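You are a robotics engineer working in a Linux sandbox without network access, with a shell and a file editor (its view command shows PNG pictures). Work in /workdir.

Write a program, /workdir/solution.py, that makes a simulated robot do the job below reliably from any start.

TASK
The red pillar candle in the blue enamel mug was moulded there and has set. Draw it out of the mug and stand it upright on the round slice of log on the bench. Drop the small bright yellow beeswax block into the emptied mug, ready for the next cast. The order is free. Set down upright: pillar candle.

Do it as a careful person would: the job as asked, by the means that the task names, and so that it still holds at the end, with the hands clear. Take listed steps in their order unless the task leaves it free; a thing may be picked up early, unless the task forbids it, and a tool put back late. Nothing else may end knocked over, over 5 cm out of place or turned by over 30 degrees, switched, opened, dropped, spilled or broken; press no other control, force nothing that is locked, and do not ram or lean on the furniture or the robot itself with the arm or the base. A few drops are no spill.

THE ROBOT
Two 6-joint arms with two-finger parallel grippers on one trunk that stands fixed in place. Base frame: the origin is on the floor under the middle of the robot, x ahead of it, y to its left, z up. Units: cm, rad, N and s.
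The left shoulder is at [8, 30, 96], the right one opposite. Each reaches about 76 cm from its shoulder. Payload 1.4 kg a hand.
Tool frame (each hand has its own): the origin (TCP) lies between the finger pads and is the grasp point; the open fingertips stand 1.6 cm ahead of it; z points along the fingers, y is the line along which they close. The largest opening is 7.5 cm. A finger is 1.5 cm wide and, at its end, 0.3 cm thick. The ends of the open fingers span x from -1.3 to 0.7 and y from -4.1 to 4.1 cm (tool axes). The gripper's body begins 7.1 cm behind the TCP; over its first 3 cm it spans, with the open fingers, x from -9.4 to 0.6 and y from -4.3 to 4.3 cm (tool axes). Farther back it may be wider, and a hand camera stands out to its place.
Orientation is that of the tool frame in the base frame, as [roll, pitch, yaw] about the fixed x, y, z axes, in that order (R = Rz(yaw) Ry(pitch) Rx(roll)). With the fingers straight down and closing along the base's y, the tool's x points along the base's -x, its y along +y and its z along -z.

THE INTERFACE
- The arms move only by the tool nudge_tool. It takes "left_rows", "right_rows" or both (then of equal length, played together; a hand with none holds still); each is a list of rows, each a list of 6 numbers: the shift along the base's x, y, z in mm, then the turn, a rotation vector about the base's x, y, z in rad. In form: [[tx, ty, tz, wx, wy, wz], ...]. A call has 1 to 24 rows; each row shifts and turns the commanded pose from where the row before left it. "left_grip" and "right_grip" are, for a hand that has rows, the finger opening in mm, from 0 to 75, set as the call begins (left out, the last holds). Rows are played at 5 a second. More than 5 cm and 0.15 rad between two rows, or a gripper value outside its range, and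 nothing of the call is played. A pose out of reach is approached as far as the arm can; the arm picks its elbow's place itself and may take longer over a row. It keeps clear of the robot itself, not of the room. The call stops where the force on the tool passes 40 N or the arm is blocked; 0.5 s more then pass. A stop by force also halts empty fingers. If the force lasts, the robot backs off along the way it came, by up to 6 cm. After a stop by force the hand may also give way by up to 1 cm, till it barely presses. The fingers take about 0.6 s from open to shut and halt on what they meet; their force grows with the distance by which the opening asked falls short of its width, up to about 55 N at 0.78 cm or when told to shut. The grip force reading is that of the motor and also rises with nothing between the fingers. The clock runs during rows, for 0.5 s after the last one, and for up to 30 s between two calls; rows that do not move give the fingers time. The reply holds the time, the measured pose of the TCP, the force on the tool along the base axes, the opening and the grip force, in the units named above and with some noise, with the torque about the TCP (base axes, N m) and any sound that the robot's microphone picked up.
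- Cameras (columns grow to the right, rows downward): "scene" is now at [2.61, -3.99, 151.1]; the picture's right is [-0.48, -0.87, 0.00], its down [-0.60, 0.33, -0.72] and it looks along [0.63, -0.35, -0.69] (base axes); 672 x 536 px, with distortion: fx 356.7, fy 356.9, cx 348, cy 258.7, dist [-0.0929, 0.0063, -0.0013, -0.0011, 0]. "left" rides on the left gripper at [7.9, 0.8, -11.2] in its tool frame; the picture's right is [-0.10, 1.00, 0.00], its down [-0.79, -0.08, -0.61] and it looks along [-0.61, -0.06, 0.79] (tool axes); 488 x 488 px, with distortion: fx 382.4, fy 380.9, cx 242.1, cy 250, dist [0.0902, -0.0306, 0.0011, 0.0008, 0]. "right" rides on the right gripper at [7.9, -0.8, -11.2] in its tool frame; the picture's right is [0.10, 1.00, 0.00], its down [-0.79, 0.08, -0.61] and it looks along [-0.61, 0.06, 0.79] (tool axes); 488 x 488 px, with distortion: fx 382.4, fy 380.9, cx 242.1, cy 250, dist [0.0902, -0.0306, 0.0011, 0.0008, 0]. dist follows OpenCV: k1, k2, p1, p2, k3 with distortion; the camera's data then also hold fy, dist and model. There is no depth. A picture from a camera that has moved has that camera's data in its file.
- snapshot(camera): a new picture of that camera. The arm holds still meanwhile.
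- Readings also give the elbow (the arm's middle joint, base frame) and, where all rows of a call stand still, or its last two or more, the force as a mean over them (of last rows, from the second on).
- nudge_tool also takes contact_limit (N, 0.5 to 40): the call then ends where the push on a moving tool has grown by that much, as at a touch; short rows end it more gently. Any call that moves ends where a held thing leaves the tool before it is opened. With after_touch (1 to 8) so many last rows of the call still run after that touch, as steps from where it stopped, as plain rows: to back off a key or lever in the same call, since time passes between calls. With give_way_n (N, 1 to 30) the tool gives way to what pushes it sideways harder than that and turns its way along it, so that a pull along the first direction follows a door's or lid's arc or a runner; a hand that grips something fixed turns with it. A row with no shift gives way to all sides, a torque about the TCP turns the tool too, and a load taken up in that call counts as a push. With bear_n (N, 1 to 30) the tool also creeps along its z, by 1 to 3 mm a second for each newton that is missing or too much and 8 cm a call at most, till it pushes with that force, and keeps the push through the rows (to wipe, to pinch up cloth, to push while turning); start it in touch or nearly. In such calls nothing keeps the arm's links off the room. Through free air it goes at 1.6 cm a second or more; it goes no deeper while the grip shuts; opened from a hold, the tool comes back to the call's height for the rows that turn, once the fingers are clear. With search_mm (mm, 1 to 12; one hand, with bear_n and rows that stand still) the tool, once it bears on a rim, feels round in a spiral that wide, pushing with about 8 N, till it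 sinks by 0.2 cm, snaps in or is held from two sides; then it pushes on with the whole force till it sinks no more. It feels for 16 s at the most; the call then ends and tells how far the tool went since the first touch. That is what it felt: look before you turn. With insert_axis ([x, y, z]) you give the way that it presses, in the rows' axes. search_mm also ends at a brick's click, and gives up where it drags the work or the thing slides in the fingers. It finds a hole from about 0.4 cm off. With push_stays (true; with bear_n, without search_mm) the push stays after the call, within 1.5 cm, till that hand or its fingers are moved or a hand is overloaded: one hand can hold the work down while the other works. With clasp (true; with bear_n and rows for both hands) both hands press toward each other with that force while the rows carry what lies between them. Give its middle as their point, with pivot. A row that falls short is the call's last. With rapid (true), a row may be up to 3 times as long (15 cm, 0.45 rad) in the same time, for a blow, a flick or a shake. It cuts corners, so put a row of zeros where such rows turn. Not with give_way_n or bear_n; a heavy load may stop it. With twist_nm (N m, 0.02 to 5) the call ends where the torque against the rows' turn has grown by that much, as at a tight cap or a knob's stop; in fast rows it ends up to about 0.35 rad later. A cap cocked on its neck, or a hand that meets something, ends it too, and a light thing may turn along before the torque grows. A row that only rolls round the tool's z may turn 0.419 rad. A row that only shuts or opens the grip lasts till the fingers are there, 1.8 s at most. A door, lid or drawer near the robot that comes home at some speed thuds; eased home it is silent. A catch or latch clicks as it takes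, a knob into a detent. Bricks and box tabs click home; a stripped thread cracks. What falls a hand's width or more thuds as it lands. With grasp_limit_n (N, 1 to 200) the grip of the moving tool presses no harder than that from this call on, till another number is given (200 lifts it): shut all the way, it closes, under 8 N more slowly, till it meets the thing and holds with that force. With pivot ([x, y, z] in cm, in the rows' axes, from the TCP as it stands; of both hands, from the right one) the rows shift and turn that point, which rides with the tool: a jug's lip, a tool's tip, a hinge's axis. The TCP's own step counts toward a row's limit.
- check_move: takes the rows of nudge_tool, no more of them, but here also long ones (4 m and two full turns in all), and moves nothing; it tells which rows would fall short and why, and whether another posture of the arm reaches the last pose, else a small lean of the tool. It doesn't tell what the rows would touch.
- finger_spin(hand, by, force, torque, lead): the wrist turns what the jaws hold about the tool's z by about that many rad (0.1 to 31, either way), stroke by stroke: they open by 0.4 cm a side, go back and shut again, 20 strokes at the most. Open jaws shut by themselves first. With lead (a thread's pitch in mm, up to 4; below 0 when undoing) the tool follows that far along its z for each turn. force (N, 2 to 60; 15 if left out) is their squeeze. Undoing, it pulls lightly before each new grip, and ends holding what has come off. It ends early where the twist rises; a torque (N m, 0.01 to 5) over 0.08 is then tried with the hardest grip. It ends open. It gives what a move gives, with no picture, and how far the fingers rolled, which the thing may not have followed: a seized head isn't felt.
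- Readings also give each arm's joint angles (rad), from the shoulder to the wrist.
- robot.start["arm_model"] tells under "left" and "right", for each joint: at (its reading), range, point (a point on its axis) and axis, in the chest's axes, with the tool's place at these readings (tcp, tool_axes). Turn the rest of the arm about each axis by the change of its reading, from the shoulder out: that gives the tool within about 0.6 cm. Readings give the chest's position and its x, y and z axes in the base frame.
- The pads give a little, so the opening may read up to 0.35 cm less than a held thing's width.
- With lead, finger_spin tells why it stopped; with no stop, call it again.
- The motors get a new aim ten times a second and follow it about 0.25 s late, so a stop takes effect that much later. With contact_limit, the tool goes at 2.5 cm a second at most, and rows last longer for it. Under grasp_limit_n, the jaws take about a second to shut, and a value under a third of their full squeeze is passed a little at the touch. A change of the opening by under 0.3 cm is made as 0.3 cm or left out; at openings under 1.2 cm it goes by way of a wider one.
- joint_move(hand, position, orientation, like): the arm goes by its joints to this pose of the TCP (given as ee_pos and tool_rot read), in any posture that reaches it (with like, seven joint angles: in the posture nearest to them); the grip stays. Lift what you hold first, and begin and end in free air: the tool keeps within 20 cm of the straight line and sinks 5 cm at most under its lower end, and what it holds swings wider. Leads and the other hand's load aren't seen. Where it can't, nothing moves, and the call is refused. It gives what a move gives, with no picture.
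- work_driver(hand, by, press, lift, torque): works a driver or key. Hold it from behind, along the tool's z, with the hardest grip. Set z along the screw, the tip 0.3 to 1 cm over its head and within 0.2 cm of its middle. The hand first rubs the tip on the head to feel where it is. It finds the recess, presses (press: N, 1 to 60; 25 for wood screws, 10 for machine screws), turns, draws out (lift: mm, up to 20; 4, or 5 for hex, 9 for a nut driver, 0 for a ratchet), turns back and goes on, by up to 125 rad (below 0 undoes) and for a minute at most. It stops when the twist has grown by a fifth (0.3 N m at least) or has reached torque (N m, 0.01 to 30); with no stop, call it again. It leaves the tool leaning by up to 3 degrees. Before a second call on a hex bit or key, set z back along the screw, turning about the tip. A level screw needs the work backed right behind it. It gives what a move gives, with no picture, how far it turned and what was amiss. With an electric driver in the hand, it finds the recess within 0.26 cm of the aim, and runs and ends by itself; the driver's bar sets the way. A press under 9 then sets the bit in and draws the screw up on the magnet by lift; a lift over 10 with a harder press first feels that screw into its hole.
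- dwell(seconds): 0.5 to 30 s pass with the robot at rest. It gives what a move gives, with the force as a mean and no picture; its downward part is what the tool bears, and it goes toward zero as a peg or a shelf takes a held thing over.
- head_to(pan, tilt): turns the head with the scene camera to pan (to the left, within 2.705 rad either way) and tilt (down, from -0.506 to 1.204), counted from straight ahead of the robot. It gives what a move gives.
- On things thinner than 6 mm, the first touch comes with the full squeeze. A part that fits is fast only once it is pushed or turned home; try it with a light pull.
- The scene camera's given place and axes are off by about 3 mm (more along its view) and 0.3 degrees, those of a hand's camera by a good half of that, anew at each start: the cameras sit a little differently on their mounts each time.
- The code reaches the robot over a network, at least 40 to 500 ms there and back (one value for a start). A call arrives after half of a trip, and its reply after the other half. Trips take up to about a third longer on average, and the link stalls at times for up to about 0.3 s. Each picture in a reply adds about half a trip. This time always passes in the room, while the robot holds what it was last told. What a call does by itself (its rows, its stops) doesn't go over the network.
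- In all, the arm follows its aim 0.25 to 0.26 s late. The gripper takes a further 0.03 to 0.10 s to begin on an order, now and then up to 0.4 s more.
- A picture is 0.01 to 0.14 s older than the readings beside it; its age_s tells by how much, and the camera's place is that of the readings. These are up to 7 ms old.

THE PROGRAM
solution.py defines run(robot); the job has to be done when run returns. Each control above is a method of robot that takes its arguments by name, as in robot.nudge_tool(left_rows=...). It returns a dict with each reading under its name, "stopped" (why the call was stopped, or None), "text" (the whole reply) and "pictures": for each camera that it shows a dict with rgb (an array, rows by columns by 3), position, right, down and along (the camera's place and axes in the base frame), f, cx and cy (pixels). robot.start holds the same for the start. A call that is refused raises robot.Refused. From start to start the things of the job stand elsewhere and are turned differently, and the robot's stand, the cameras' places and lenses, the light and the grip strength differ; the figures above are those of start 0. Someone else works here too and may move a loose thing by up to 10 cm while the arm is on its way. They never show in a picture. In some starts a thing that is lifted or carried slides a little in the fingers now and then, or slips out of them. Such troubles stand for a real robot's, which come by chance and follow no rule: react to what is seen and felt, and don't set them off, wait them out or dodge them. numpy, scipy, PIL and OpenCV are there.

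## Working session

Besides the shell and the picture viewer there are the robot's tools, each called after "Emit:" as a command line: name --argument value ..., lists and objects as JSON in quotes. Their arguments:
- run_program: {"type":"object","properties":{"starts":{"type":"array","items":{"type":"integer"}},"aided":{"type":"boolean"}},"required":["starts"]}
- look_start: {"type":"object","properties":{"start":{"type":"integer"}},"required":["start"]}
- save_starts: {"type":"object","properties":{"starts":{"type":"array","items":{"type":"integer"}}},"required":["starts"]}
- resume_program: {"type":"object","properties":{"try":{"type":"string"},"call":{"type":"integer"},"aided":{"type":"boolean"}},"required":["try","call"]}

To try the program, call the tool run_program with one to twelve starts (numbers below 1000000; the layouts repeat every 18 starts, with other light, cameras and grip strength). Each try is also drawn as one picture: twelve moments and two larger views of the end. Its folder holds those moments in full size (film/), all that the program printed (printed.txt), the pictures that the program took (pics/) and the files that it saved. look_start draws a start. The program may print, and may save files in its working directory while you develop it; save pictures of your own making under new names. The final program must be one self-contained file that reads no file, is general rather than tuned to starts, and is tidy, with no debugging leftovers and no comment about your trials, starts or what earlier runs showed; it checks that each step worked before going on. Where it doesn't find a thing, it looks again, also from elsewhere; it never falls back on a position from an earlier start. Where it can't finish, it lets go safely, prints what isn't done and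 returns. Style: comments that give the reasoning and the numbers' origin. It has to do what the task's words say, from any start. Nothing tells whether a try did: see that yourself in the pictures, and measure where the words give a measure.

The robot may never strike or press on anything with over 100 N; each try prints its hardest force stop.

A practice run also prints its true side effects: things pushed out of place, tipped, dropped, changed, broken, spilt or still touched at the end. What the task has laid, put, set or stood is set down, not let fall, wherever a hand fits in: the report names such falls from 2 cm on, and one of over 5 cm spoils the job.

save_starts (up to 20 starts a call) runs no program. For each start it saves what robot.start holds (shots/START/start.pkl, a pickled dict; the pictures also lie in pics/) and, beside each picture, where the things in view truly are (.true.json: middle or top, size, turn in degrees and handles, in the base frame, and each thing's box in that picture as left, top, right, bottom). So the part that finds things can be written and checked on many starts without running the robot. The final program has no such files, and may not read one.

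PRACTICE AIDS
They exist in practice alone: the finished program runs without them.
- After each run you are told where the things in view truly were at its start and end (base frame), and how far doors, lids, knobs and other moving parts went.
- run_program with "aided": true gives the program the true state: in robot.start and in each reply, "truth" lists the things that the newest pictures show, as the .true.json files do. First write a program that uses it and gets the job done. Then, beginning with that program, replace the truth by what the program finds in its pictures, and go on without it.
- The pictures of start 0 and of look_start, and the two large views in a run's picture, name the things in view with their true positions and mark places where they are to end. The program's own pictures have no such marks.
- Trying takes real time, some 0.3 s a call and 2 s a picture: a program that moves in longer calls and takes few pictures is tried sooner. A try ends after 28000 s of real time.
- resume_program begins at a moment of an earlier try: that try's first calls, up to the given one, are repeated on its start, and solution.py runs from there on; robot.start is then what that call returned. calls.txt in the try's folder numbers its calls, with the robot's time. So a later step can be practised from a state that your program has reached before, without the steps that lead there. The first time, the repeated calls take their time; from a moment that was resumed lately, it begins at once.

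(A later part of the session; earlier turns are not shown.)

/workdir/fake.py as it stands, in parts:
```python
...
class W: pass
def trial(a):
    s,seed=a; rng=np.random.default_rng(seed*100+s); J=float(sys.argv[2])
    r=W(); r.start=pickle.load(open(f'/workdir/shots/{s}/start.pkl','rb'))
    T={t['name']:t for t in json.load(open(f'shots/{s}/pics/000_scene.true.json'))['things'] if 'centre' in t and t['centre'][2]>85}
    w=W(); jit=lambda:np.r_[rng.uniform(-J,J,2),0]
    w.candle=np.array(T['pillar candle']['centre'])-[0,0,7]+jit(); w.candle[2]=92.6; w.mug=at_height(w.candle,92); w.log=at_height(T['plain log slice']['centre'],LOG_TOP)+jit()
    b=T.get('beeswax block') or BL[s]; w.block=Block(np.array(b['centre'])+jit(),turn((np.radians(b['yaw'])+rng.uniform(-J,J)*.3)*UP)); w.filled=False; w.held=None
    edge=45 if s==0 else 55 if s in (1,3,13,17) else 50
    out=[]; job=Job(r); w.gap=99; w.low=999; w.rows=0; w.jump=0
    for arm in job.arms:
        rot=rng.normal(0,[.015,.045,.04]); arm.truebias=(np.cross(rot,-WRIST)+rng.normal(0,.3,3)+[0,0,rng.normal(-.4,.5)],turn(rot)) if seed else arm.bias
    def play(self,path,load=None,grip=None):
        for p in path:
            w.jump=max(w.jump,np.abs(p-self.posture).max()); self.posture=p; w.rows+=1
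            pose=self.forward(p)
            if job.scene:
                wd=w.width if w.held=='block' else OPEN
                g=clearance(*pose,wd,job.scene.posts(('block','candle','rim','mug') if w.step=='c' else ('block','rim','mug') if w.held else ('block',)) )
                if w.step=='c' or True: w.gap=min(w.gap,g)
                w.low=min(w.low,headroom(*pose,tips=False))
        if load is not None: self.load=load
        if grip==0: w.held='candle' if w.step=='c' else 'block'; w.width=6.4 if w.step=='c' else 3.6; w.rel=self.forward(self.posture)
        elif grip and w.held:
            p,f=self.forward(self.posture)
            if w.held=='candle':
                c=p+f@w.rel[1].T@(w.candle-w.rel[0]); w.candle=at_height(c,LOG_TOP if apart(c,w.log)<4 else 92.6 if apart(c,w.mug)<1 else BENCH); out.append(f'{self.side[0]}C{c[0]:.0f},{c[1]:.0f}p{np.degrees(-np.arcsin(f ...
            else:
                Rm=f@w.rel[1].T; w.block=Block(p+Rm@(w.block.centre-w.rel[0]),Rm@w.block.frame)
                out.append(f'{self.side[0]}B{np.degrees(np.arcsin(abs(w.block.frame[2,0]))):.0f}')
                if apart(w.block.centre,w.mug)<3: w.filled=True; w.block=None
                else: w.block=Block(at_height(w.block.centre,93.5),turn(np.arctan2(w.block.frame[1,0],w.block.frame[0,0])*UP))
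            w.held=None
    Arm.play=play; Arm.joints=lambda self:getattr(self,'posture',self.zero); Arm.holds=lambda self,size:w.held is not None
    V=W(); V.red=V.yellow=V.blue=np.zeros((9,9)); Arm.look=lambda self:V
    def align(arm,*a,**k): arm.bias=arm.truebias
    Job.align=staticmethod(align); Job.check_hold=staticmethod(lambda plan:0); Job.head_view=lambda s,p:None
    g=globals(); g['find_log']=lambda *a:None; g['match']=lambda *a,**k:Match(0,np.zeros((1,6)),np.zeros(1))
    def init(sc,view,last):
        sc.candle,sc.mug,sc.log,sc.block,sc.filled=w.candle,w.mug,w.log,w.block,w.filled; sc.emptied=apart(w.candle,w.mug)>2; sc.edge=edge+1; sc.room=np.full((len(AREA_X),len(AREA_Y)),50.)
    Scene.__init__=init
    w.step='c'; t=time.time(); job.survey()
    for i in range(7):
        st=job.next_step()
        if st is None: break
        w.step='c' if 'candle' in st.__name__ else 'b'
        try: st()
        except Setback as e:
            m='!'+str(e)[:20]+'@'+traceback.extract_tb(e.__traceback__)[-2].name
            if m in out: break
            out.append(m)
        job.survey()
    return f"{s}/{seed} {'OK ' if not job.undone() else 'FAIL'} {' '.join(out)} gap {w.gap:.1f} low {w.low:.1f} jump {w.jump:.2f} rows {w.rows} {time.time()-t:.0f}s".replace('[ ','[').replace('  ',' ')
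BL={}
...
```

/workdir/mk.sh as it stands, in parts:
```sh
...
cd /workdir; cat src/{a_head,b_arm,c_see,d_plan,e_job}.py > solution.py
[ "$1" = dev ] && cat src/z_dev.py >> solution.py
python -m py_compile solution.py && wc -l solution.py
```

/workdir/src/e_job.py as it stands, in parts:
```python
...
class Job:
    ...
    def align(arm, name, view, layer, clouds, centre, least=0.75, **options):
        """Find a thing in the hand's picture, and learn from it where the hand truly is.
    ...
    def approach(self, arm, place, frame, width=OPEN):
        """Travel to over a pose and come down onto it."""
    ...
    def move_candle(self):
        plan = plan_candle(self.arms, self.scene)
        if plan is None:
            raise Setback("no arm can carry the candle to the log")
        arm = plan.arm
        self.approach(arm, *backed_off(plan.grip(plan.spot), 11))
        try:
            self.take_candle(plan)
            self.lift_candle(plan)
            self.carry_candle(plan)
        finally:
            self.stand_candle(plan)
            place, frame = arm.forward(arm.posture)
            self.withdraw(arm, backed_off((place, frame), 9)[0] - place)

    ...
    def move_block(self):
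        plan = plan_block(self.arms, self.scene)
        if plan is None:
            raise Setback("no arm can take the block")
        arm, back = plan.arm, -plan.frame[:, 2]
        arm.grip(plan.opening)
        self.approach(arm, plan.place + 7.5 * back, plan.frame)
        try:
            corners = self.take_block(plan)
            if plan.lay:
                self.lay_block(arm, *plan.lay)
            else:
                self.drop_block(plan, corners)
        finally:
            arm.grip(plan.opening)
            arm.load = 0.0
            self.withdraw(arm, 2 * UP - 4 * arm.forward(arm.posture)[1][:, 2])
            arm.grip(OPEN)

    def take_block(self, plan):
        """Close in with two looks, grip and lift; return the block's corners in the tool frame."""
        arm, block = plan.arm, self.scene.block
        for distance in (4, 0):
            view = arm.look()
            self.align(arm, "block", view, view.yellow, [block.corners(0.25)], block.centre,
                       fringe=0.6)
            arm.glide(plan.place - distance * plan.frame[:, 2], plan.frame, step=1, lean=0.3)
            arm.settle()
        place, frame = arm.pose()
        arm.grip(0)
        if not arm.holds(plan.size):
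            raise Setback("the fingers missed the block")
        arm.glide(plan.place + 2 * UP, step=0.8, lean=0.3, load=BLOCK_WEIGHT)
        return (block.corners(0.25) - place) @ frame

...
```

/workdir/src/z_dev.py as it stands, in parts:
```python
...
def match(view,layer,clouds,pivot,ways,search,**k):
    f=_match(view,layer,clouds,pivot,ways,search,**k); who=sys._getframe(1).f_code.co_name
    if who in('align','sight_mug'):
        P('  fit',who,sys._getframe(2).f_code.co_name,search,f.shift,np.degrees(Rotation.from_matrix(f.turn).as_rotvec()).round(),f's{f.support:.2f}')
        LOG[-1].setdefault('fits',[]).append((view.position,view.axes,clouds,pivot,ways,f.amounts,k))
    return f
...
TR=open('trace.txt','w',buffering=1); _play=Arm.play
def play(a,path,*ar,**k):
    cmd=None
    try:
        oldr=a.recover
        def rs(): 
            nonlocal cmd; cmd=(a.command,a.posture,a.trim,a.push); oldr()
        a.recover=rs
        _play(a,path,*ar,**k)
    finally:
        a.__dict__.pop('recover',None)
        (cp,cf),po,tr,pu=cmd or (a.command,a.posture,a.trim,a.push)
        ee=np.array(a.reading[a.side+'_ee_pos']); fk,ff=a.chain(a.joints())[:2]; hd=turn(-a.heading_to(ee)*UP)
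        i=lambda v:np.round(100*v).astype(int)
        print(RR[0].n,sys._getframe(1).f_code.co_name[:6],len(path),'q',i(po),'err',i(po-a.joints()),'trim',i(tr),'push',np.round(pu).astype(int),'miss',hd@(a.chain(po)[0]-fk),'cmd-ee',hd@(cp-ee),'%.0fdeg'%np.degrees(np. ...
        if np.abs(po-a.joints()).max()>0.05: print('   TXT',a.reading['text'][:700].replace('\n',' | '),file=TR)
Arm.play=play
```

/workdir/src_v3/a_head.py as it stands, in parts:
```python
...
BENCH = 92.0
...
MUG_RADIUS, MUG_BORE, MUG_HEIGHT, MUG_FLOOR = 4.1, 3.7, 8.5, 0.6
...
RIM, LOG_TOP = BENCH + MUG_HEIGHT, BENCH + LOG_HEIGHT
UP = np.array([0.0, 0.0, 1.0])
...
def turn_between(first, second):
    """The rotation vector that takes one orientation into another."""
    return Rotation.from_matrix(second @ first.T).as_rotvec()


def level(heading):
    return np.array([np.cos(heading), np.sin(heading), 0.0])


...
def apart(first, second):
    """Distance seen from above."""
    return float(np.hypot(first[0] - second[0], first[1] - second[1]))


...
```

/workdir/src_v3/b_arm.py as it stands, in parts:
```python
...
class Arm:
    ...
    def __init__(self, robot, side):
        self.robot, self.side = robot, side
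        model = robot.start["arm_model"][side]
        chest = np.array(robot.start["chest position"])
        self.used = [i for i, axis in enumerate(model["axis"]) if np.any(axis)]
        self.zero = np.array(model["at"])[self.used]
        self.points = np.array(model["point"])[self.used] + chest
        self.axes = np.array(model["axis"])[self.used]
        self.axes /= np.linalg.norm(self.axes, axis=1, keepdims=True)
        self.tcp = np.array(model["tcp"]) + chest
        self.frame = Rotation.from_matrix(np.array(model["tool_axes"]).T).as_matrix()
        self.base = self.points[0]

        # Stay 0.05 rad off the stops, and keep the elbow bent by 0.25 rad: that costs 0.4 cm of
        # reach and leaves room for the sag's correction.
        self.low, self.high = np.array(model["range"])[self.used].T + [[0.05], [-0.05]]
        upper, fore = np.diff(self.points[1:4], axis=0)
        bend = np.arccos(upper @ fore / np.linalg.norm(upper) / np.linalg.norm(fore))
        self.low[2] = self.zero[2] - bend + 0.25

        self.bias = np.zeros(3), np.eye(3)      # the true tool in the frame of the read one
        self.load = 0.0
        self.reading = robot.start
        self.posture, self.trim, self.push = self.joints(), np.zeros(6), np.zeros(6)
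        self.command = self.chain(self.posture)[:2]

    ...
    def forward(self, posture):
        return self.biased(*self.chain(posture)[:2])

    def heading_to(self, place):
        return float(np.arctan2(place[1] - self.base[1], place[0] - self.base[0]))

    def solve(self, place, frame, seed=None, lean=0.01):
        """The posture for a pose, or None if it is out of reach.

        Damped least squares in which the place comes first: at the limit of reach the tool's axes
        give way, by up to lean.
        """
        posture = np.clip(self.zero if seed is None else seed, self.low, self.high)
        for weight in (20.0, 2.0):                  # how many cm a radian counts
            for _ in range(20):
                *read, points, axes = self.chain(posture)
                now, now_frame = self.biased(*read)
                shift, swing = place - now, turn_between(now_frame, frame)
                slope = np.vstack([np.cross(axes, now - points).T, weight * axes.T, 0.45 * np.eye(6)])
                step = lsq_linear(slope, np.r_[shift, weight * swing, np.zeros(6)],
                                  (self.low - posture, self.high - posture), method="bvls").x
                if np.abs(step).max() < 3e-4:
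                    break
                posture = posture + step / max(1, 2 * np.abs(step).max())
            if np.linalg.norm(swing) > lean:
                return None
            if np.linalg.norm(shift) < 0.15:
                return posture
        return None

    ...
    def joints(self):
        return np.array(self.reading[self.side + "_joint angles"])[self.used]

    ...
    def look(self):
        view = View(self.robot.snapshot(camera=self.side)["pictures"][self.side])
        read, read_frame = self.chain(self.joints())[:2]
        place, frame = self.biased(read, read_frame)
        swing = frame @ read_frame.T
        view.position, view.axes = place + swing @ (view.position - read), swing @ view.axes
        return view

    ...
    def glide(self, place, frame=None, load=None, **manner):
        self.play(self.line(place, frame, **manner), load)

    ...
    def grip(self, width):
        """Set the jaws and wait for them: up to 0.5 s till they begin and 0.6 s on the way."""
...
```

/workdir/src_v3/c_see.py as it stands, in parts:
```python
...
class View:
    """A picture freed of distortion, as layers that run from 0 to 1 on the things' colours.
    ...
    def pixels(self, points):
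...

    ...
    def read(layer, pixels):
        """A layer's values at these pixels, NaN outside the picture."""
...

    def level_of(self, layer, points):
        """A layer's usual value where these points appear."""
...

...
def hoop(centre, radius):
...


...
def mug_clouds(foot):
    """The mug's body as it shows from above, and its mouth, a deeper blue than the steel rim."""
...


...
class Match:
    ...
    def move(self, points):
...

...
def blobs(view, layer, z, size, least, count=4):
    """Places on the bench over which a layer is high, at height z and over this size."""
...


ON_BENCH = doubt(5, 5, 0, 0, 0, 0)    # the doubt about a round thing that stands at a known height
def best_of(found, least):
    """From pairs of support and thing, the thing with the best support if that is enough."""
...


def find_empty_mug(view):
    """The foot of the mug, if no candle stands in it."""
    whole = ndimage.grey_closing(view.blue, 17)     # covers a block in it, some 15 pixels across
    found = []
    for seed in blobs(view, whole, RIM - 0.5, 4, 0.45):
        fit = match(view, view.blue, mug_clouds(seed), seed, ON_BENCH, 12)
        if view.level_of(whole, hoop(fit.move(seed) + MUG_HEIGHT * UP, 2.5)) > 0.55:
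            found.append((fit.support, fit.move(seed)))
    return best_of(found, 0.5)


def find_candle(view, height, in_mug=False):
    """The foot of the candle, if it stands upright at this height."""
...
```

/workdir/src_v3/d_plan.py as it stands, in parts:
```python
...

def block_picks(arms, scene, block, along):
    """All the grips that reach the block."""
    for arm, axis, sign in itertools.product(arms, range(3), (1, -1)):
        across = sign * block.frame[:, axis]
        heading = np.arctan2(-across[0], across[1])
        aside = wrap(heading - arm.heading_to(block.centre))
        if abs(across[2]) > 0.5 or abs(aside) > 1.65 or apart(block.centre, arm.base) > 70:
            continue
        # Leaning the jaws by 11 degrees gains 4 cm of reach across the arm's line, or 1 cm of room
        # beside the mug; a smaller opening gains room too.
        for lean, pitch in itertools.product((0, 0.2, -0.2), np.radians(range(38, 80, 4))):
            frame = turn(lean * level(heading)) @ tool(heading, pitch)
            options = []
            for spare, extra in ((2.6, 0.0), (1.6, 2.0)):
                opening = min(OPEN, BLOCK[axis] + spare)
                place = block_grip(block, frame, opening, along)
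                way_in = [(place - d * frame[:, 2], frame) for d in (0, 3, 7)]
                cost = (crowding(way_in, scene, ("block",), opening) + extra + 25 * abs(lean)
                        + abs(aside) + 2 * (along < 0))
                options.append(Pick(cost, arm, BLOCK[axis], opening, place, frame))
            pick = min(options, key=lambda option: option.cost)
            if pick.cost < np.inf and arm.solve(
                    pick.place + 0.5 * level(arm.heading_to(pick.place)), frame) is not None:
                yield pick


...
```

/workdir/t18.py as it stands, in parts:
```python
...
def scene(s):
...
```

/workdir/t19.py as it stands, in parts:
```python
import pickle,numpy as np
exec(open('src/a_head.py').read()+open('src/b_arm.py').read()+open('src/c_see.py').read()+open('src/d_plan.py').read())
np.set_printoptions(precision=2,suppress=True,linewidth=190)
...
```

Emit:
run_program --starts '[233871]' --aided true

```text
start 233871: the program ran to its end; ended at 137 s after 80 calls; force stops 0; side effects: none; picture: runs/028_start233871/film.png
truly, at the start (base frame, cm): pillar candle middle [63.0, -17.1, 99.6], turned -90.0 degrees; plain log slice middle [59.0, -1.4, 92.7], turned -65.0 degrees; beeswax block middle [57.3, -27.0, 93.5], turned -142.0 degrees; wicked candle jar middle [60.0, 18.9, 95.5], turned -90.0 degrees; enamel mug middle [64.9, -17.1, 96.3], turned 0.0 degrees; beeswax block middle [68.6, 32.0, 73.0], turned -98.0 degrees; beeswax block middle [68.5, 23.1, 73.0], turned -100.0 degrees; beeswax block middle [68.5, 41.1, 73.0], turned -100.0 degrees; beeswax block middle [68.3, 14.2, 73.0], turned -97.0 degrees; electric branding iron middle [79.2, -33.0, 95.6], turned 0.0 degrees; craft drawer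 middle [73.3, 6.0, 74.5], slid to 0.0 (shut 0.0, open 42.0)
truly, at the end (base frame, cm): pillar candle middle [63.0, -17.1, 99.6], turned -90.0 degrees; plain log slice middle [59.0, -1.4, 92.7], turned -65.0 degrees; beeswax block middle [57.3, -27.0, 93.5], turned -142.0 degrees; wicked candle jar middle [60.0, 18.9, 95.5], turned -90.0 degrees; beeswax block middle [68.6, 32.0, 73.0], turned -98.0 degrees; beeswax block middle [68.5, 23.1, 73.0], turned -100.0 degrees; beeswax block middle [68.5, 41.1, 73.0], turned -100.0 degrees; beeswax block middle [68.3, 14.2, 73.0], turned -97.0 degrees; craft drawer middle [73.3, 6.0, 74.5], slid to 0.0 (shut 0.0, open 42.0)
truly, parts that move: craft drawer slides from 0 (shut) to 420 (open) mm: 0 at the start, 0 to 0 on the way, 0 at the end; wire wheel switch turns from 0 (shut) to 50 (open) degrees: -0 at the start, -0 to -0 on the way, -0 at the end; wire brush wheel turns from 0 (shut) to 360 (open) degrees: 0 at the start, 0 to 0 on the way, 0 at the end; tumbler switch turns from 0 (shut) to 50 (open) degrees: 0 at the start, 0 to 0 on the way, 0 at the end
```

```bash
cd /workdir && cat runs/028_*/out.txt
```

```text
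[[-2.58309, 3.01942], [-1.53589, 2.05949], [0.0, 0.0], [0.03491, 3.05433], [-1.53589, 1.53589], [0.03491, 3.10669], [-2.05949, 2.05949]]
-0.3 1.3 1.57 asked 1.46 got [-0.26 -0.32  1.3   1.45  1.57 -0.01] [1.04 1.1  1.17 1.25 1.31 1.39 1.45] tq [-0.02, -0.06, 0.02] [0.8, -1.2, 2.5] at [ 28. -36. 119.]
     every row is in reach
-0.3 1.3 1.25 asked 1.46 got [-0.26 -0.31  1.29  1.46  1.25 -0.61] [1.04 1.11 1.18 1.25 1.31 1.39 1.46] tq [-0.02, -0.07, 0.06] [-0.2, -0.8, 0.5] at [ 30. -33. 119.]
     every row is in reach
0.2 0.9 1.25 asked 1.46 got [-0.25  0.22  0.89  1.47  1.25 -0.61] [1.04 1.12 1.18 1.26 1.32 1.38 1.47] tq [0.0, -0.05, -0.04] [-2.2, 1.3, -3.3] at [ 42. -36. 116.]
     every row is in reach
0.5 0.7 1.25 asked 1.46 got [-0.25  0.53  0.68  1.42  1.25 -0.61] [1.05 1.11 1.19 1.26 1.33 1.42 1.42] tq [-0.12, -0.35, 0.0] [-3.1, 1.7, -4.0] at [ 50. -38. 111.]
     every row is in reach
0.6 0.6 1.25 asked 1.46 got [-0.25  0.61  0.6   1.4   1.25 -0.61] [1.03 1.1  1.16 1.25 1.31 1.39 1.4 ] tq [-0.16, -0.5, 0.04] [-6.5, 1.8, -7.5] at [ 52. -39. 110.]
     every row is in reach
0.75 0.49 1.25 asked 1.46 got [-0.25  0.74  0.55  1.36  1.25 -0.61] [1.   1.08 1.15 1.22 1.3  1.35 1.36] tq [-0.16, -0.5, 0.02] [-4.9, 1.9, -4.0] at [ 55. -40. 105.]
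     every row is in reach
0.75 0.49 1.57 asked 1.39 got [-0.25  0.76  0.49  1.32  1.57 -0.  ] [1.06 1.11 1.2  1.25 1.32 1.32] tq [-0.21, -0.5, -0.04] [-4.9, 1.6, -5.1] at [ 55. -43. 106.]
     every row is in reach
0.3 0.49 1.25 asked 1.46 got [-0.26  0.26  0.54  1.44  1.24 -0.61] [1.03 1.09 1.18 1.23 1.29 1.36 1.44] tq [-0.02, 0.01, 0.0] [1.4, -0.9, 3.1] at [ 44. -37. 125.]
     every row is in reach
```

```bash
cd /workdir && python - <<'EOF'
s=open('fake.py').read()
s=s.replace("def play(self,path,load=None,grip=None):\n        for p in path:\n","def play(self,path,load=None,grip=None,retry=True):\n        for p in path:\n            if p[2]<0.9: w.q4=max(w.q4,p[3])\n            if w.step=='b' and p[2]<self.low[2]+0.02: w.lim+=1\n")
s=s.replace("w.jump=0\n","w.jump=0; w.q4=0; w.lim=0\n")
s=s.replace("Job.head_view=lambda s,p:None","Job.head_view=lambda s,p:None; Job.check_log=lambda s,p:None")
s=s.replace("jump {w.jump:.2f} rows {w.rows}","q4 {w.q4:.2f} lim {w.lim}")
open('fake.py','w').write(s)
EOF
nproc; time python fake.py "[0]" 0
```

```text
2
0/0 OK rC60,-5p20 rB61 gap 1.3 low 93.3 q4 1.49 lim 15 0s
1/0 OK lC74,17p16 rB45 gap 3.1 low 93.2 q4 0.92 lim 7 0s
2/0 OK lC69,12p12 rB49 gap 1.6 low 93.2 q4 1.15 lim 3 0s
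3/0 OK lC64,17p16 rB53 gap 2.2 low 93.2 q4 1.34 lim 17 0s
4/0 OK rC59,10p20 rB53 gap 2.2 low 93.2 q4 1.26 lim 9 1s
5/0 OK rC66,-1p20 rB65 gap 1.9 low 94.9 q4 1.49 lim 0 0s
6/0 OK lC67,9p16 rB57 gap 1.3 low 93.3 q4 1.44 lim 23 0s
7/0 OK rC59,4p20 rB53 gap 2.2 low 93.2 q4 1.43 lim 25 0s
8/0 OK lC68,13p16 rB53 gap 2.2 low 93.2 q4 1.49 lim 0 0s
9/0 OK rC57,-0p20 lC71,3p12 rB61 gap 1.9 low 94.1 q4 1.49 lim 0 2s
10/0 OK rC60,5p20 rB61 gap 1.3 low 94.3 q4 1.49 lim 0 0s
11/0 OK rC56,2p20 rB53 gap 1.3 low 93.3 q4 1.44 lim 25 0s
12/0 OK lC70,10p9 rB53 gap 1.3 low 93.3 q4 1.49 lim 12 1s
13/0 OK lC65,28p20 rB49 gap 3.1 low 93.2 q4 1.02 lim 16 1s
14/0 OK lC64,11p20 rB49 gap -0.2 low 93.2 q4 1.04 lim 3 2s
15/0 OK rC59,-1p20 rB57 gap 1.3 low 93.3 q4 1.43 lim 20 0s
16/0 OK lC67,10p9 rB61 gap 1.3 low 93.3 q4 1.49 lim 0 1s
17/0 OK rC62,-1p16 lC70,7p16 rB0 rB53 gap 2.2 low 93.2 q4 1.34 lim 30 4s
real	0m10.395s
user	0m16.114s
sys	0m0.284s
```

```bash
cd /workdir && python - <<'EOF'
import glob,re
for f in sorted(glob.glob('runs/0[12]*/trace.txt')):
    hits=[]; lowel=0
    for l in open(f):
        m=re.match(r'(\d+) (\w+) \d+ el([\d.]+) err \[([^\]]*)\]',l)
        if not m: continue
        e=[int(x) for x in m.group(4).split()]
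        if float(m.group(3))<0.7: lowel+=1
        if abs(e[3])>=4 and m.group(2) not in('stand_','lift_c') and float(m.group(3))<1.0: hits.append(f"{m.group(1)}{m.group(2)[:3]}:el{m.group(3)}:{e[3]}")
    print(f.split('/')[1],int(f.split('start')[1].split('/')[0])%18,lowel,' '.join(hits[:7]))
EOF
```

```text
012_start4 4 8 22gli:el0.93:7 47gli:el0.82:7 54gli:el0.73:6 58gli:el0.81:4 59set:el0.81:4 62gli:el0.87:5 66set:el0.91:-6
016_start14 14 5 
016_start17 17 17 17gli:el0.77:8 35gli:el0.81:6 90swi:el0.56:22 123gli:el0.49:-6
016_start4 4 7 
016_start9 9 11 
017_start18 0 0 
017_start19 1 0 
017_start20 2 0 
017_start21 3 0 
017_start23 5 0 
017_start25 7 0 
017_start30 12 0 
017_start34 16 0 
018_start18 0 10 
019_start19 1 5 
019_start20 2 7 
019_start21 3 5 
019_start23 5 3 
019_start25 7 10 
019_start29 11 13 34app:el0.49:4
019_start30 12 23 20gli:el0.49:5 74swi:el0.53:40
019_start34 16 16 20gli:el0.73:11
020_start32 14 3 
020_start36 0 13 
020_start38 2 8 
020_start39 3 5 
020_start41 5 7 
020_start43 7 27 
025_start781539 15 18 61app:el0.49:7 62set:el0.49:8 63set:el0.49:4 64set:el0.49:6 65set:el0.49:7 67gli:el0.49:5 68set:el0.49:4
026_start233871 15 0 
```

```bash
cd /workdir && python - <<'EOF'
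p='src/b_arm.py'
s=open(p).read()
s=s.replace('''        Damped least squares in which the place comes first: at the limit of reach the tool's axes
        give way, by up to lean.
        """
        posture = np.clip(self.zero if seed is None else seed, self.low, self.high)
''','''        Damped least squares in which the place comes first: at the limit of reach the tool's axes
        give way, by up to lean.
        """
        posture, high = np.clip(self.zero if seed is None else seed, self.low, self.high), self.high.copy()
''')
s=s.replace('''                step = lsq_linear(slope, np.r_[shift, weight * swing, np.zeros(6)],
                                  (self.low - posture, self.high - posture), method="bvls").x
''','''                # A stretched arm's wrist stalls where its angle passes the elbow's by 0.8 rad.
                high[3] = min(self.high[3], posture[2] + 0.7)
                step = lsq_linear(slope, np.r_[shift, weight * swing, np.zeros(6)],
                                  (self.low - posture, high - posture), method="bvls").x
''')
s=s.replace('''        posture, high = np.clip(self.zero if seed is None else seed, self.low, self.high), self.high.copy()
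''','''        high = self.high.copy()
        posture = np.clip(self.zero if seed is None else seed, self.low, high)
''')
open(p,'w').write(s)

p='src/d_plan.py'
s=open(p).read()
s=s.replace('''def block_picks(arms, scene, block, along):''','''def block_way(arm, place, frame):
    """The TCP's stops on its way to the block: two to look from, then the grip.

    The first is drawn in by 2.5 cm, since a raised steep hand reaches less far than a low one.
    """
    return [place - 7.5 * frame[:, 2] - 2.5 * level(arm.heading_to(place)),
            place - 4 * frame[:, 2], place]


def block_picks(arms, scene, block, along):''')
s=s.replace("way_in = [(place - d * frame[:, 2], frame) for d in (0, 3, 7)]","way_in = [(stop, frame) for stop in block_way(arm, place, frame)]")
open(p,'w').write(s)

p='src/e_job.py'
s=open(p).read()
s=s.replace('''        arm, back = plan.arm, -plan.frame[:, 2]
        arm.grip(plan.opening)
        self.approach(arm, plan.place + 7.5 * back, plan.frame)
''','''        arm = plan.arm
        arm.grip(plan.opening)
        self.approach(arm, block_way(arm, plan.place, plan.frame)[0], plan.frame)
''')
s=s.replace('''        for distance in (4, 0):
            view = arm.look()
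            self.align(arm, "block"''','''        for stop in block_way(arm, plan.place, plan.frame)[1:]:
            view = arm.look()
            self.align(arm, "block"''')
s=s.replace("arm.glide(plan.place - distance * plan.frame[:, 2], plan.frame, step=1, lean=0.3)","arm.glide(stop, plan.frame, step=1, lean=0.3)")
open(p,'w').write(s)

s=open('fake.py').read()
s=s.replace("if p[2]<0.9: w.q4=max(w.q4,p[3])","w.q4=max(w.q4,p[3]-p[2])")
s=s.replace("    def align(arm,*a,**k): arm.bias=arm.truebias\n","""    def align(arm,*a,**k):
        if a[0]=='block':
            pl=sys._getframe(1).f_locals['plan']; out.append('L%.0f/%.2f'%(np.degrees(np.linalg.norm(turn_between(arm.forward(arm.posture)[1],pl.frame))),arm.posture[2]))
        arm.bias=arm.truebias
""")
open('fake.py','w').write(s)
EOF
python fake.py "[0]" 0; python - <<'EOF'
from PIL import Image
import glob
fs=sorted(glob.glob('/workdir/runs/024_start902614/pics/*scene.png')); print(fs[-5:])
EOF
```

```text
0/0 OK rC60,-5p20 L0/0.79 L1/0.73 rB57 gap 1.3 low 93.3 q4 0.78 lim 0 1s
1/0 OK lC74,17p16 L0/1.15 L0/0.80 rB45 gap 3.1 low 93.2 q4 0.43 lim 7 1s
2/0 OK lC69,12p12 L0/1.12 L0/0.87 rB49 gap 1.6 low 93.2 q4 0.66 lim 3 1s
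3/0 OK lC64,17p16 L0/0.89 L0/0.64 rB53 gap 2.2 low 93.2 q4 0.73 lim 2 1s
4/0 OK rC59,10p20 L0/0.97 L0/0.69 rB53 gap 2.2 low 93.2 q4 0.70 lim 7 1s
5/0 OK rC66,-1p20 L0/0.95 L0/0.86 rB65 gap 1.9 low 94.9 q4 0.68 lim 0 1s
6/0 OK lC67,9p16 L0/0.85 L0/0.66 rB53 gap 1.3 low 93.3 q4 0.76 lim 0 1s
7/0 OK rC59,4p20 L0/0.80 L1/0.67 rB61 gap 1.9 low 93.9 q4 0.74 lim 0 1s
8/0 OK lC68,13p16 L0/0.92 L0/0.81 rB61 gap 1.9 low 94.9 q4 0.68 lim 0 1s
9/0 OK rC57,-0p20 lC71,3p12 L0/0.91 L0/0.81 rB61 gap 1.9 low 94.1 q4 0.74 lim 0 2s
10/0 OK rC60,5p20 L3/0.84 L3/0.79 rB57 gap 1.3 low 93.3 q4 0.68 lim 0 1s
11/0 OK rC56,2p20 L0/0.81 L0/0.65 rB53 gap 2.2 low 93.2 q4 0.83 lim 0 1s
12/0 OK lC70,10p9 L1/0.75 L2/0.70 rB53 gap 1.3 low 93.3 q4 0.79 lim 0 1s
13/0 OK lC65,28p20 L0/1.09 L0/0.76 rB49 gap 3.1 low 93.2 q4 0.53 lim 16 1s
14/0 OK lC64,11p20 L0/1.16 L0/0.87 rB49 gap -0.2 low 93.2 q4 0.55 lim 3 4s
15/0 OK rC59,-1p20 L0/0.74 L1/0.59 rB57 gap 1.3 low 93.3 q4 0.75 lim 0 1s
16/0 OK lC67,10p9 L3/0.80 L2/0.64 rB61 gap 1.3 low 93.3 q4 0.79 lim 0 1s
17/0 OK rC62,-1p16 lC70,7p16 L0/1.63 L0/1.46 rB0 L0/0.92 L0/0.66 rB53 gap 2.2 low 93.2 q4 0.78 lim 4 8s
['/workdir/runs/024_start902614/pics/040_scene.png', '/workdir/runs/024_start902614/pics/072_scene.png', '/workdir/runs/024_start902614/pics/074_scene.png', '/workdir/runs/024_start902614/pics/076_scene.png', '/workdir/runs/024_start902614/pics/078_scene.png']
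```

```bash
cd /workdir && cp src_v3/b_arm.py src/b_arm.py && python - <<'EOF'
p='src/b_arm.py'
s=open(p).read()
s=s.replace('''        self.low[2] = self.zero[2] - bend + 0.25
''','''        self.low[2] = self.zero[2] - bend + 0.25
        self.high[3] = 1.25             # with the arm stretched, the wrist's pitch stalls at 1.3 rad
''')
open(p,'w').write(s)
EOF
python fake.py "[0]" 0 | cut -c1-110; cat > t25.py <<'EOF'
import json,sys,glob
from PIL import Image
exec(''.join(open(f'/workdir/src/{n}.py').read() for n in ('a_head','b_arm','c_see')))
np.set_printoptions(precision=1,suppress=True)
def load(f):
    d=json.load(open(f[:-4]+'.json')); d['rgb']=np.asarray(Image.open(f).convert('RGB')); return View(d)
if __name__=='__main__':
  for f in sorted(glob.glob('runs/024_start902614/pics/*scene.png'))[-5:]:
    view=load(f); whole=ndimage.grey_closing(view.blue,17); print(f[-14:])
    for seed in blobs(view, whole, RIM - 0.5, 4, 0.3):
        fit = match(view, view.blue, mug_clouds(seed), seed, ON_BENCH, 12)
        print('  ',seed,fit.move(seed),'%.2f %.2f'%(fit.support,view.level_of(whole, hoop(fit.move(seed) + MUG_HEIGHT * UP, 2.5))))
  f=sorted(glob.glob('runs/024_start902614/pics/*scene.png'))[-4]; view=load(f)
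  x,y=view.pixels(np.array([70.4,-7,97.])).astype(int); c=lambda a:cv2.resize(a[y-35:y+35,x-35:x+35],(350,350),interpolation=cv2.INTER_NEAREST)
  g=lambda a:np.dstack([c((255*a).astype(np.uint8))]*3)
  Image.fromarray(np.hstack([c(np.asarray(Image.open(f).convert('RGB'))),g(view.blue),g(ndimage.grey_closing(view.blue,17))])).save('tmp_a.png')
EOF
python t25.py
```

```text
0/0 OK rC60,-5p20 L4/1.00 L3/0.84 rB57 gap 1.3 low 93.3 q4 0.47 lim 0 0s
1/0 OK lC74,17p16 L0/1.15 L0/0.80 rB45 gap 3.1 low 93.2 q4 0.43 lim 7 0s
2/0 OK lC69,12p12 L0/1.12 L0/0.87 rB49 gap 1.6 low 93.2 q4 0.66 lim 3 0s
3/0 OK lC64,17p16 L0/0.89 L0/0.64 rB53 gap 2.2 low 93.2 q4 0.76 lim 8 0s
4/0 OK rC59,10p20 L0/0.97 L0/0.69 rB53 gap 2.2 low 93.2 q4 0.70 lim 7 1s
5/0 OK rC66,-1p20 L5/1.13 L3/0.99 rB65 gap 1.9 low 94.9 q4 0.30 lim 0 0s
6/0 OK lC67,9p16 L1/0.92 L1/0.73 rB53 gap 1.3 low 93.3 q4 0.60 lim 0 0s
7/0 OK rC59,4p20 L2/0.89 L2/0.70 rB61 gap 1.9 low 93.9 q4 0.63 lim 0 0s
8/0 OK lC68,13p16 L3/1.06 L2/0.91 rB61 gap 1.9 low 94.9 q4 0.39 lim 0 0s
9/0 OK rC57,-0p20 lC71,3p12 L4/1.09 L3/0.94 rB61 gap 1.9 low 94.1 q4 0.35 lim 0 2s
10/0 OK rC60,5p20 L3/1.13 L1/0.99 rB65 gap 1.9 low 94.9 q4 0.30 lim 0 0s
11/0 OK rC56,2p20 L2/0.92 L2/0.73 rB53 gap 2.2 low 93.2 q4 0.60 lim 0 0s
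12/0 OK lC70,10p9 L3/1.00 L2/0.82 rB53 gap 2.2 low 93.2 q4 0.50 lim 0 1s
13/0 OK lC65,28p20 L0/1.09 L0/0.76 rB49 gap 3.1 low 93.2 q4 0.53 lim 16 1s
14/0 OK lC64,11p20 L0/1.16 L0/0.87 rB49 gap -0.2 low 93.2 q4 0.55 lim 3 2s
15/0 OK rC59,-1p20 L2/0.88 L2/0.69 rB57 gap 1.3 low 93.3 q4 0.64 lim 0 0s
16/0 OK lC67,10p9 L4/1.07 L2/0.91 rB53 gap 1.3 low 93.3 q4 0.40 lim 0 1s
17/0 OK rC62,-1p16 lC70,7p16 L0/1.49 L0/1.32 rB0 L0/0.84 L0/0.54 rB53 gap 2.2 low 93.2 q4 0.76 lim 12 4s
/040_scene.png
   [85.5 -5.  92. ] [83.5 -8.1 92. ] 0.34 0.99
   [72.  -7.5 92. ] [70.7 -7.4 92. ] 0.97 1.00
   [85.5 48.  92. ] [84.9 51.  92. ] 0.22 0.58
   [ 44. -62.  92.] [ 43.2 -60.1  92. ] 0.17 0.56
/072_scene.png
   [85.5 -5.  92. ] [83.7 -8.2 92. ] 0.33 0.98
   [83.5 47.5 92. ] [84.9 50.9 92. ] 0.22 0.58
   [ 44. -62.  92.] [ 43.  -60.5  92. ] 0.17 0.56
   [ 70. -29.  92.] [ 68.7 -28.9  92. ] 0.19 0.51
/074_scene.png
   [85.5 -5.  92. ] [83.9 -7.9 92. ] 0.28 1.00
   [77. 48. 92.] [83.3 53.3 92. ] 0.34 0.57
   [82.  47.5 92. ] [85.  51.2 92. ] 0.24 0.58
   [ 70. -28.  92.] [ 68.9 -29.2  92. ] 0.12 0.50
/076_scene.png
   [83.  -4.5 92. ] [82.9 -6.7 92. ] 0.31 1.00
   [ 44. -62.  92.] [ 40.2 -61.2  92. ] 0.29 0.54
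   [ 69.  -28.5  92. ] [ 69.5 -28.1  92. ] 0.13 0.50
/078_scene.png
   [85.5 -4.5 92. ] [83.2 -7.3 92. ] 0.28 1.00
   [80.  47.5 92. ] [84.6 51.  92. ] 0.16 0.59
   [ 45.5 -62.   92. ] [ 44.6 -61.4  92. ] 0.16 0.56
   [ 69.5 -30.   92. ] [ 68.3 -28.8  92. ] 0.14 0.50
```

View /workdir/tmp_a.png

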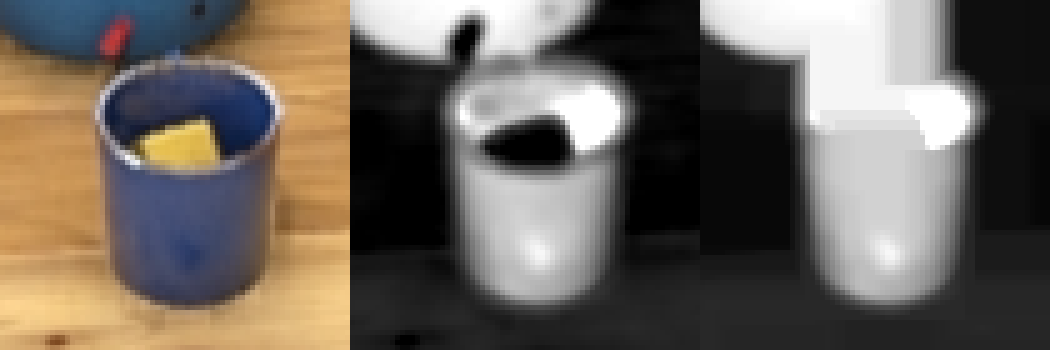

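```bash
cd /workdir && cat > t26.py <<'EOF'
from t25 import *
def cands(view):
    whole=ndimage.grey_closing(view.blue,17); res=[]
    for layer,z in ((whole,RIM-0.5),(view.blue,RIM-0.5),(view.blue,BENCH+2)):
        found=[]
        for seed in blobs(view, layer, z, 4, 0.45):
            fit = match(view, view.blue, mug_clouds(seed), seed, ON_BENCH, 12)
            if view.level_of(whole, hoop(fit.move(seed) + MUG_HEIGHT * UP, 2.5)) > 0.55: found.append((fit.support,fit.move(seed)))
        res.append(max(found,key=lambda p:p[0],default=(0,np.zeros(3))))
    return res
def one(f):
    view=load(f); r=cands(view); c=find_candle(view,BENCH+MUG_FLOOR,in_mug=True)
    return f,r,c
if __name__=='__main__':
    from multiprocessing import Pool
    fs=[f for f in sorted(glob.glob('runs/0[12]*/pics/*scene.png')) if not f.endswith('000_scene.png') and int(f[5:8])>=16]
    with Pool(2) as p: R=p.map(one,fs,8)
    import pickle; pickle.dump(R,open('t26.pkl','wb'))
    print(len(R)); S=np.array([[x[0] for x in r] for f,r,c in R]); C=np.array([c is not None for f,r,c in R])
    print('candle in mug: max support',S[C].max(axis=0), C.sum())
    print('found',(S[~C]>0.5).sum(axis=0),(S[~C]>0.75).sum(axis=0),(~C).sum())
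    for f,r,c in R:
        s=np.array([x[0] for x in r])
        if c is None and (s[0]<0.7 and s.max()>0.5): print(f[5:-10],' '.join('%.2f%s'%(x[0],x[1][:2]) for x in r))
EOF
time python t26.py
```

```text
281
candle in mug: max support [0.4 0.4 0.4] 72
found [180 180 155] [144 144 115] 209
016_start4/pics/034 0.52[71.4 -7.6] 0.52[71.4 -7.6] 0.36[84.4 -8.3]
019_start30/pics/179 0.67[ 63.  -14.1] 0.67[ 62.9 -14.1] 0.67[ 62.9 -14.1]
020_start32/pics/105 0.61[63.5 -8.4] 0.61[63.5 -8.4] 0.61[63.5 -8.4]
020_start39/pics/103 0.69[68.   5.5] 0.69[68.1  5.5] 0.71[68.   5.5]
020_start43/pics/109 0.59[ 63.  -11.9] 0.36[84.7 59.1] 0.59[ 63.  -11.9]
021_start108/pics/077 0.66[ 58.3 -22.5] 0.66[ 58.3 -22.5] 0.66[ 58.3 -22.5]
022_start115/pics/071 0.56[ 62.8 -12.5] 0.56[ 62.8 -12.5] 0.56[ 62.8 -12.5]
023_start118/pics/103 0.57[ 63.3 -13.7] 0.29[ 55.6 -12.6] 0.58[ 63.4 -13.7]
023_start118/pics/119 0.53[ 63.4 -13.7] 0.23[82.7 -7. ] 0.53[ 63.4 -13.7]
023_start118/pics/131 0.56[ 63.4 -13.7] 0.34[ 55.6 -12.6] 0.56[ 63.4 -13.7]
023_start123/pics/087 0.64[ 63.5 -16.5] 0.64[ 63.5 -16.5] 0.64[ 63.5 -16.5]
024_start341902/pics/073 0.68[ 63.  -13.8] 0.68[ 63.  -13.8] 0.68[ 63.  -13.8]
024_start408766/pics/072 0.68[70.3 -7.1] 0.68[70.3 -7.1] 0.68[70.3 -7.1]
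024_start781539/pics/135 0.69[ 63.5 -16.2] 0.69[ 63.5 -16.2] 0.69[ 63.5 -16.2]
024_start902614/pics/072 0.33[83.7 -8.2] 0.73[70.5 -7.3] 0.73[70.5 -7.3]
024_start902614/pics/074 0.34[83.3 53.3] 0.66[70.9 -7.4] 0.66[70.9 -7.4]
024_start902614/pics/076 0.31[82.9 -6.7] 0.61[70.3 -7.1] 0.61[70.3 -7.1]
024_start902614/pics/078 0.28[83.2 -7.3] 0.69[70.7 -7.2] 0.69[70.7 -7.2]
real	0m45.257s
user	1m25.251s
sys	0m1.540s
```

```bash
cd /workdir && cat > t27.py <<'EOF'
from t25 import *
import pickle
def cands(view):
    both=np.maximum(view.blue,view.yellow); res=[]
    hid=np.where(ndimage.maximum_filter(view.yellow,3)>0.6,np.nan,view.blue)
    seeds=blobs(view, both, RIM-0.5, 4, 0.45,count=6)
    for layer,extra in ((hid,[]),(both,[]),(hid,blobs(view,view.blue,BENCH+2,4,0.45))):
        found=[]
        for seed in seeds+extra:
            fit = match(view, layer, mug_clouds(seed), seed, ON_BENCH, 12)
            if view.level_of(both, hoop(fit.move(seed) + MUG_HEIGHT * UP, 2.5)) > 0.55: found.append((fit.support,fit.move(seed)))
        res.append(max(found,key=lambda p:p[0],default=(0,np.zeros(3))))
    return res
def one(f): return cands(load(f))
if __name__=='__main__':
    from multiprocessing import Pool
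    O=pickle.load(open('t26.pkl','rb'))
    with Pool(2) as p: R=p.map(one,[o[0] for o in O],8)
    S=np.array([[x[0] for x in r] for r in R]); C=np.array([o[2] is not None for o in O])
    print('candle in mug: max support',S[C].max(axis=0).round(2).tolist())
    print('found',(S[~C]>0.5).sum(axis=0),(S[~C]>0.65).sum(axis=0),(S[~C]>0.75).sum(axis=0),(~C).sum())
    for o,r in zip(O,R):
        b=max(o[1],key=lambda x:x[0]); s=np.array([x[0] for x in r])
        if o[2] is None and ((s.min()<0.66 and max(b[0],s.max())>0.5) or (b[0]>0.5 and max(apart(x[1],b[1]) for x in r)>0.6)): print(o[0][5:-10],'%.2f%s |'%(b[0],b[1][:2]),' '.join('%.2f%s'%(x[0],x[1][:2]) for x in r))
    print([o[0][5:-10].replace('/pics','').replace('_start','_') for o,r in zip(O,R) if o[2] is None and max(x[0] for x in r)<=0.5])
EOF
time python t27.py
```

```text
candle in mug: max support [0.48, 0.4, 0.48]
found [184 184 184] [178 182 178] [164 172 164] 209
016_start4/pics/034 0.52[71.4 -7.6] | 0.52[71.4 -7.6] 0.52[71.4 -7.6] 0.52[71.4 -7.6]
020_start43/pics/109 0.59[ 63.  -11.9] | 0.64[ 63.  -11.9] 0.64[ 63.1 -11.9] 0.64[ 63.  -11.9]
022_start115/pics/071 0.56[ 62.8 -12.5] | 0.59[ 62.8 -12.5] 0.67[ 63.  -12.5] 0.59[ 62.8 -12.5]
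023_start118/pics/103 0.58[ 63.4 -13.7] | 0.66[ 63.3 -13.7] 0.66[ 63.5 -13.7] 0.66[ 63.3 -13.7]
023_start118/pics/119 0.53[ 63.4 -13.7] | 0.61[ 63.4 -13.7] 0.68[ 63.6 -13.7] 0.61[ 63.4 -13.7]
023_start118/pics/131 0.56[ 63.4 -13.7] | 0.63[ 63.3 -13.7] 0.66[ 63.5 -13.7] 0.63[ 63.3 -13.7]
024_start902614/pics/076 0.61[70.3 -7.1] | 0.61[70.3 -7.1] 0.74[70.5 -7.1] 0.61[70.3 -7.1]
['018_18/029', '019_23/026', '019_25/027', '019_29/026', '020_36/038', '020_41/026', '020_43/028', '021_108/027', '022_112/026', '022_113/030', '022_115/027', '022_117/027', '023_118/056', '023_119/026', '023_123/028', '024_17334/027', '024_233871/056', '024_341902/027', '024_408766/026', '024_577143/051', '024_781539/027', '024_902614/026', '024_93118/073', '025_781539/060', '026_233871/035']
real	1m8.046s
user	2m9.602s
sys	0m1.295s
```

```bash
cd /workdir && python - <<'EOF'
p='src/c_see.py'
s=open(p).read()
old=s[s.index('    whole = ndimage.grey_closing'):s.index('    return best_of(found, 0.5)')]
s=s.replace(old,'''    whole = np.maximum(view.blue, view.yellow)      # a block in it counts as part of it
    found = []
    for seed in blobs(view, whole, RIM - 0.5, 4, 0.45, count=6):
        fit = match(view, whole, mug_clouds(seed), seed, ON_BENCH, 12)
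        if view.level_of(whole, hoop(fit.move(seed) + MUG_HEIGHT * UP, 2.5)) > 0.55:
            found.append((fit.support, fit.move(seed)))
''')
open(p,'w').write(s)
p='src/z_dev.py'
s=open(p).read()
s=s.replace("        if np.abs(po-a.joints()).max()>0.05: print('   TXT',a.reading['text'][:700].replace('\\n',' | '),file=TR)\n","")
open(p,'w').write(s)
EOF
./mk.sh dev; python fake.py "[1,2,3]" 0 | awk '{bad=($2!="OK")||/!/; n++; if(bad) print} END{print n" trials"}' | cut -c1-150
```

```text
1387 solution.py
54 trials
```

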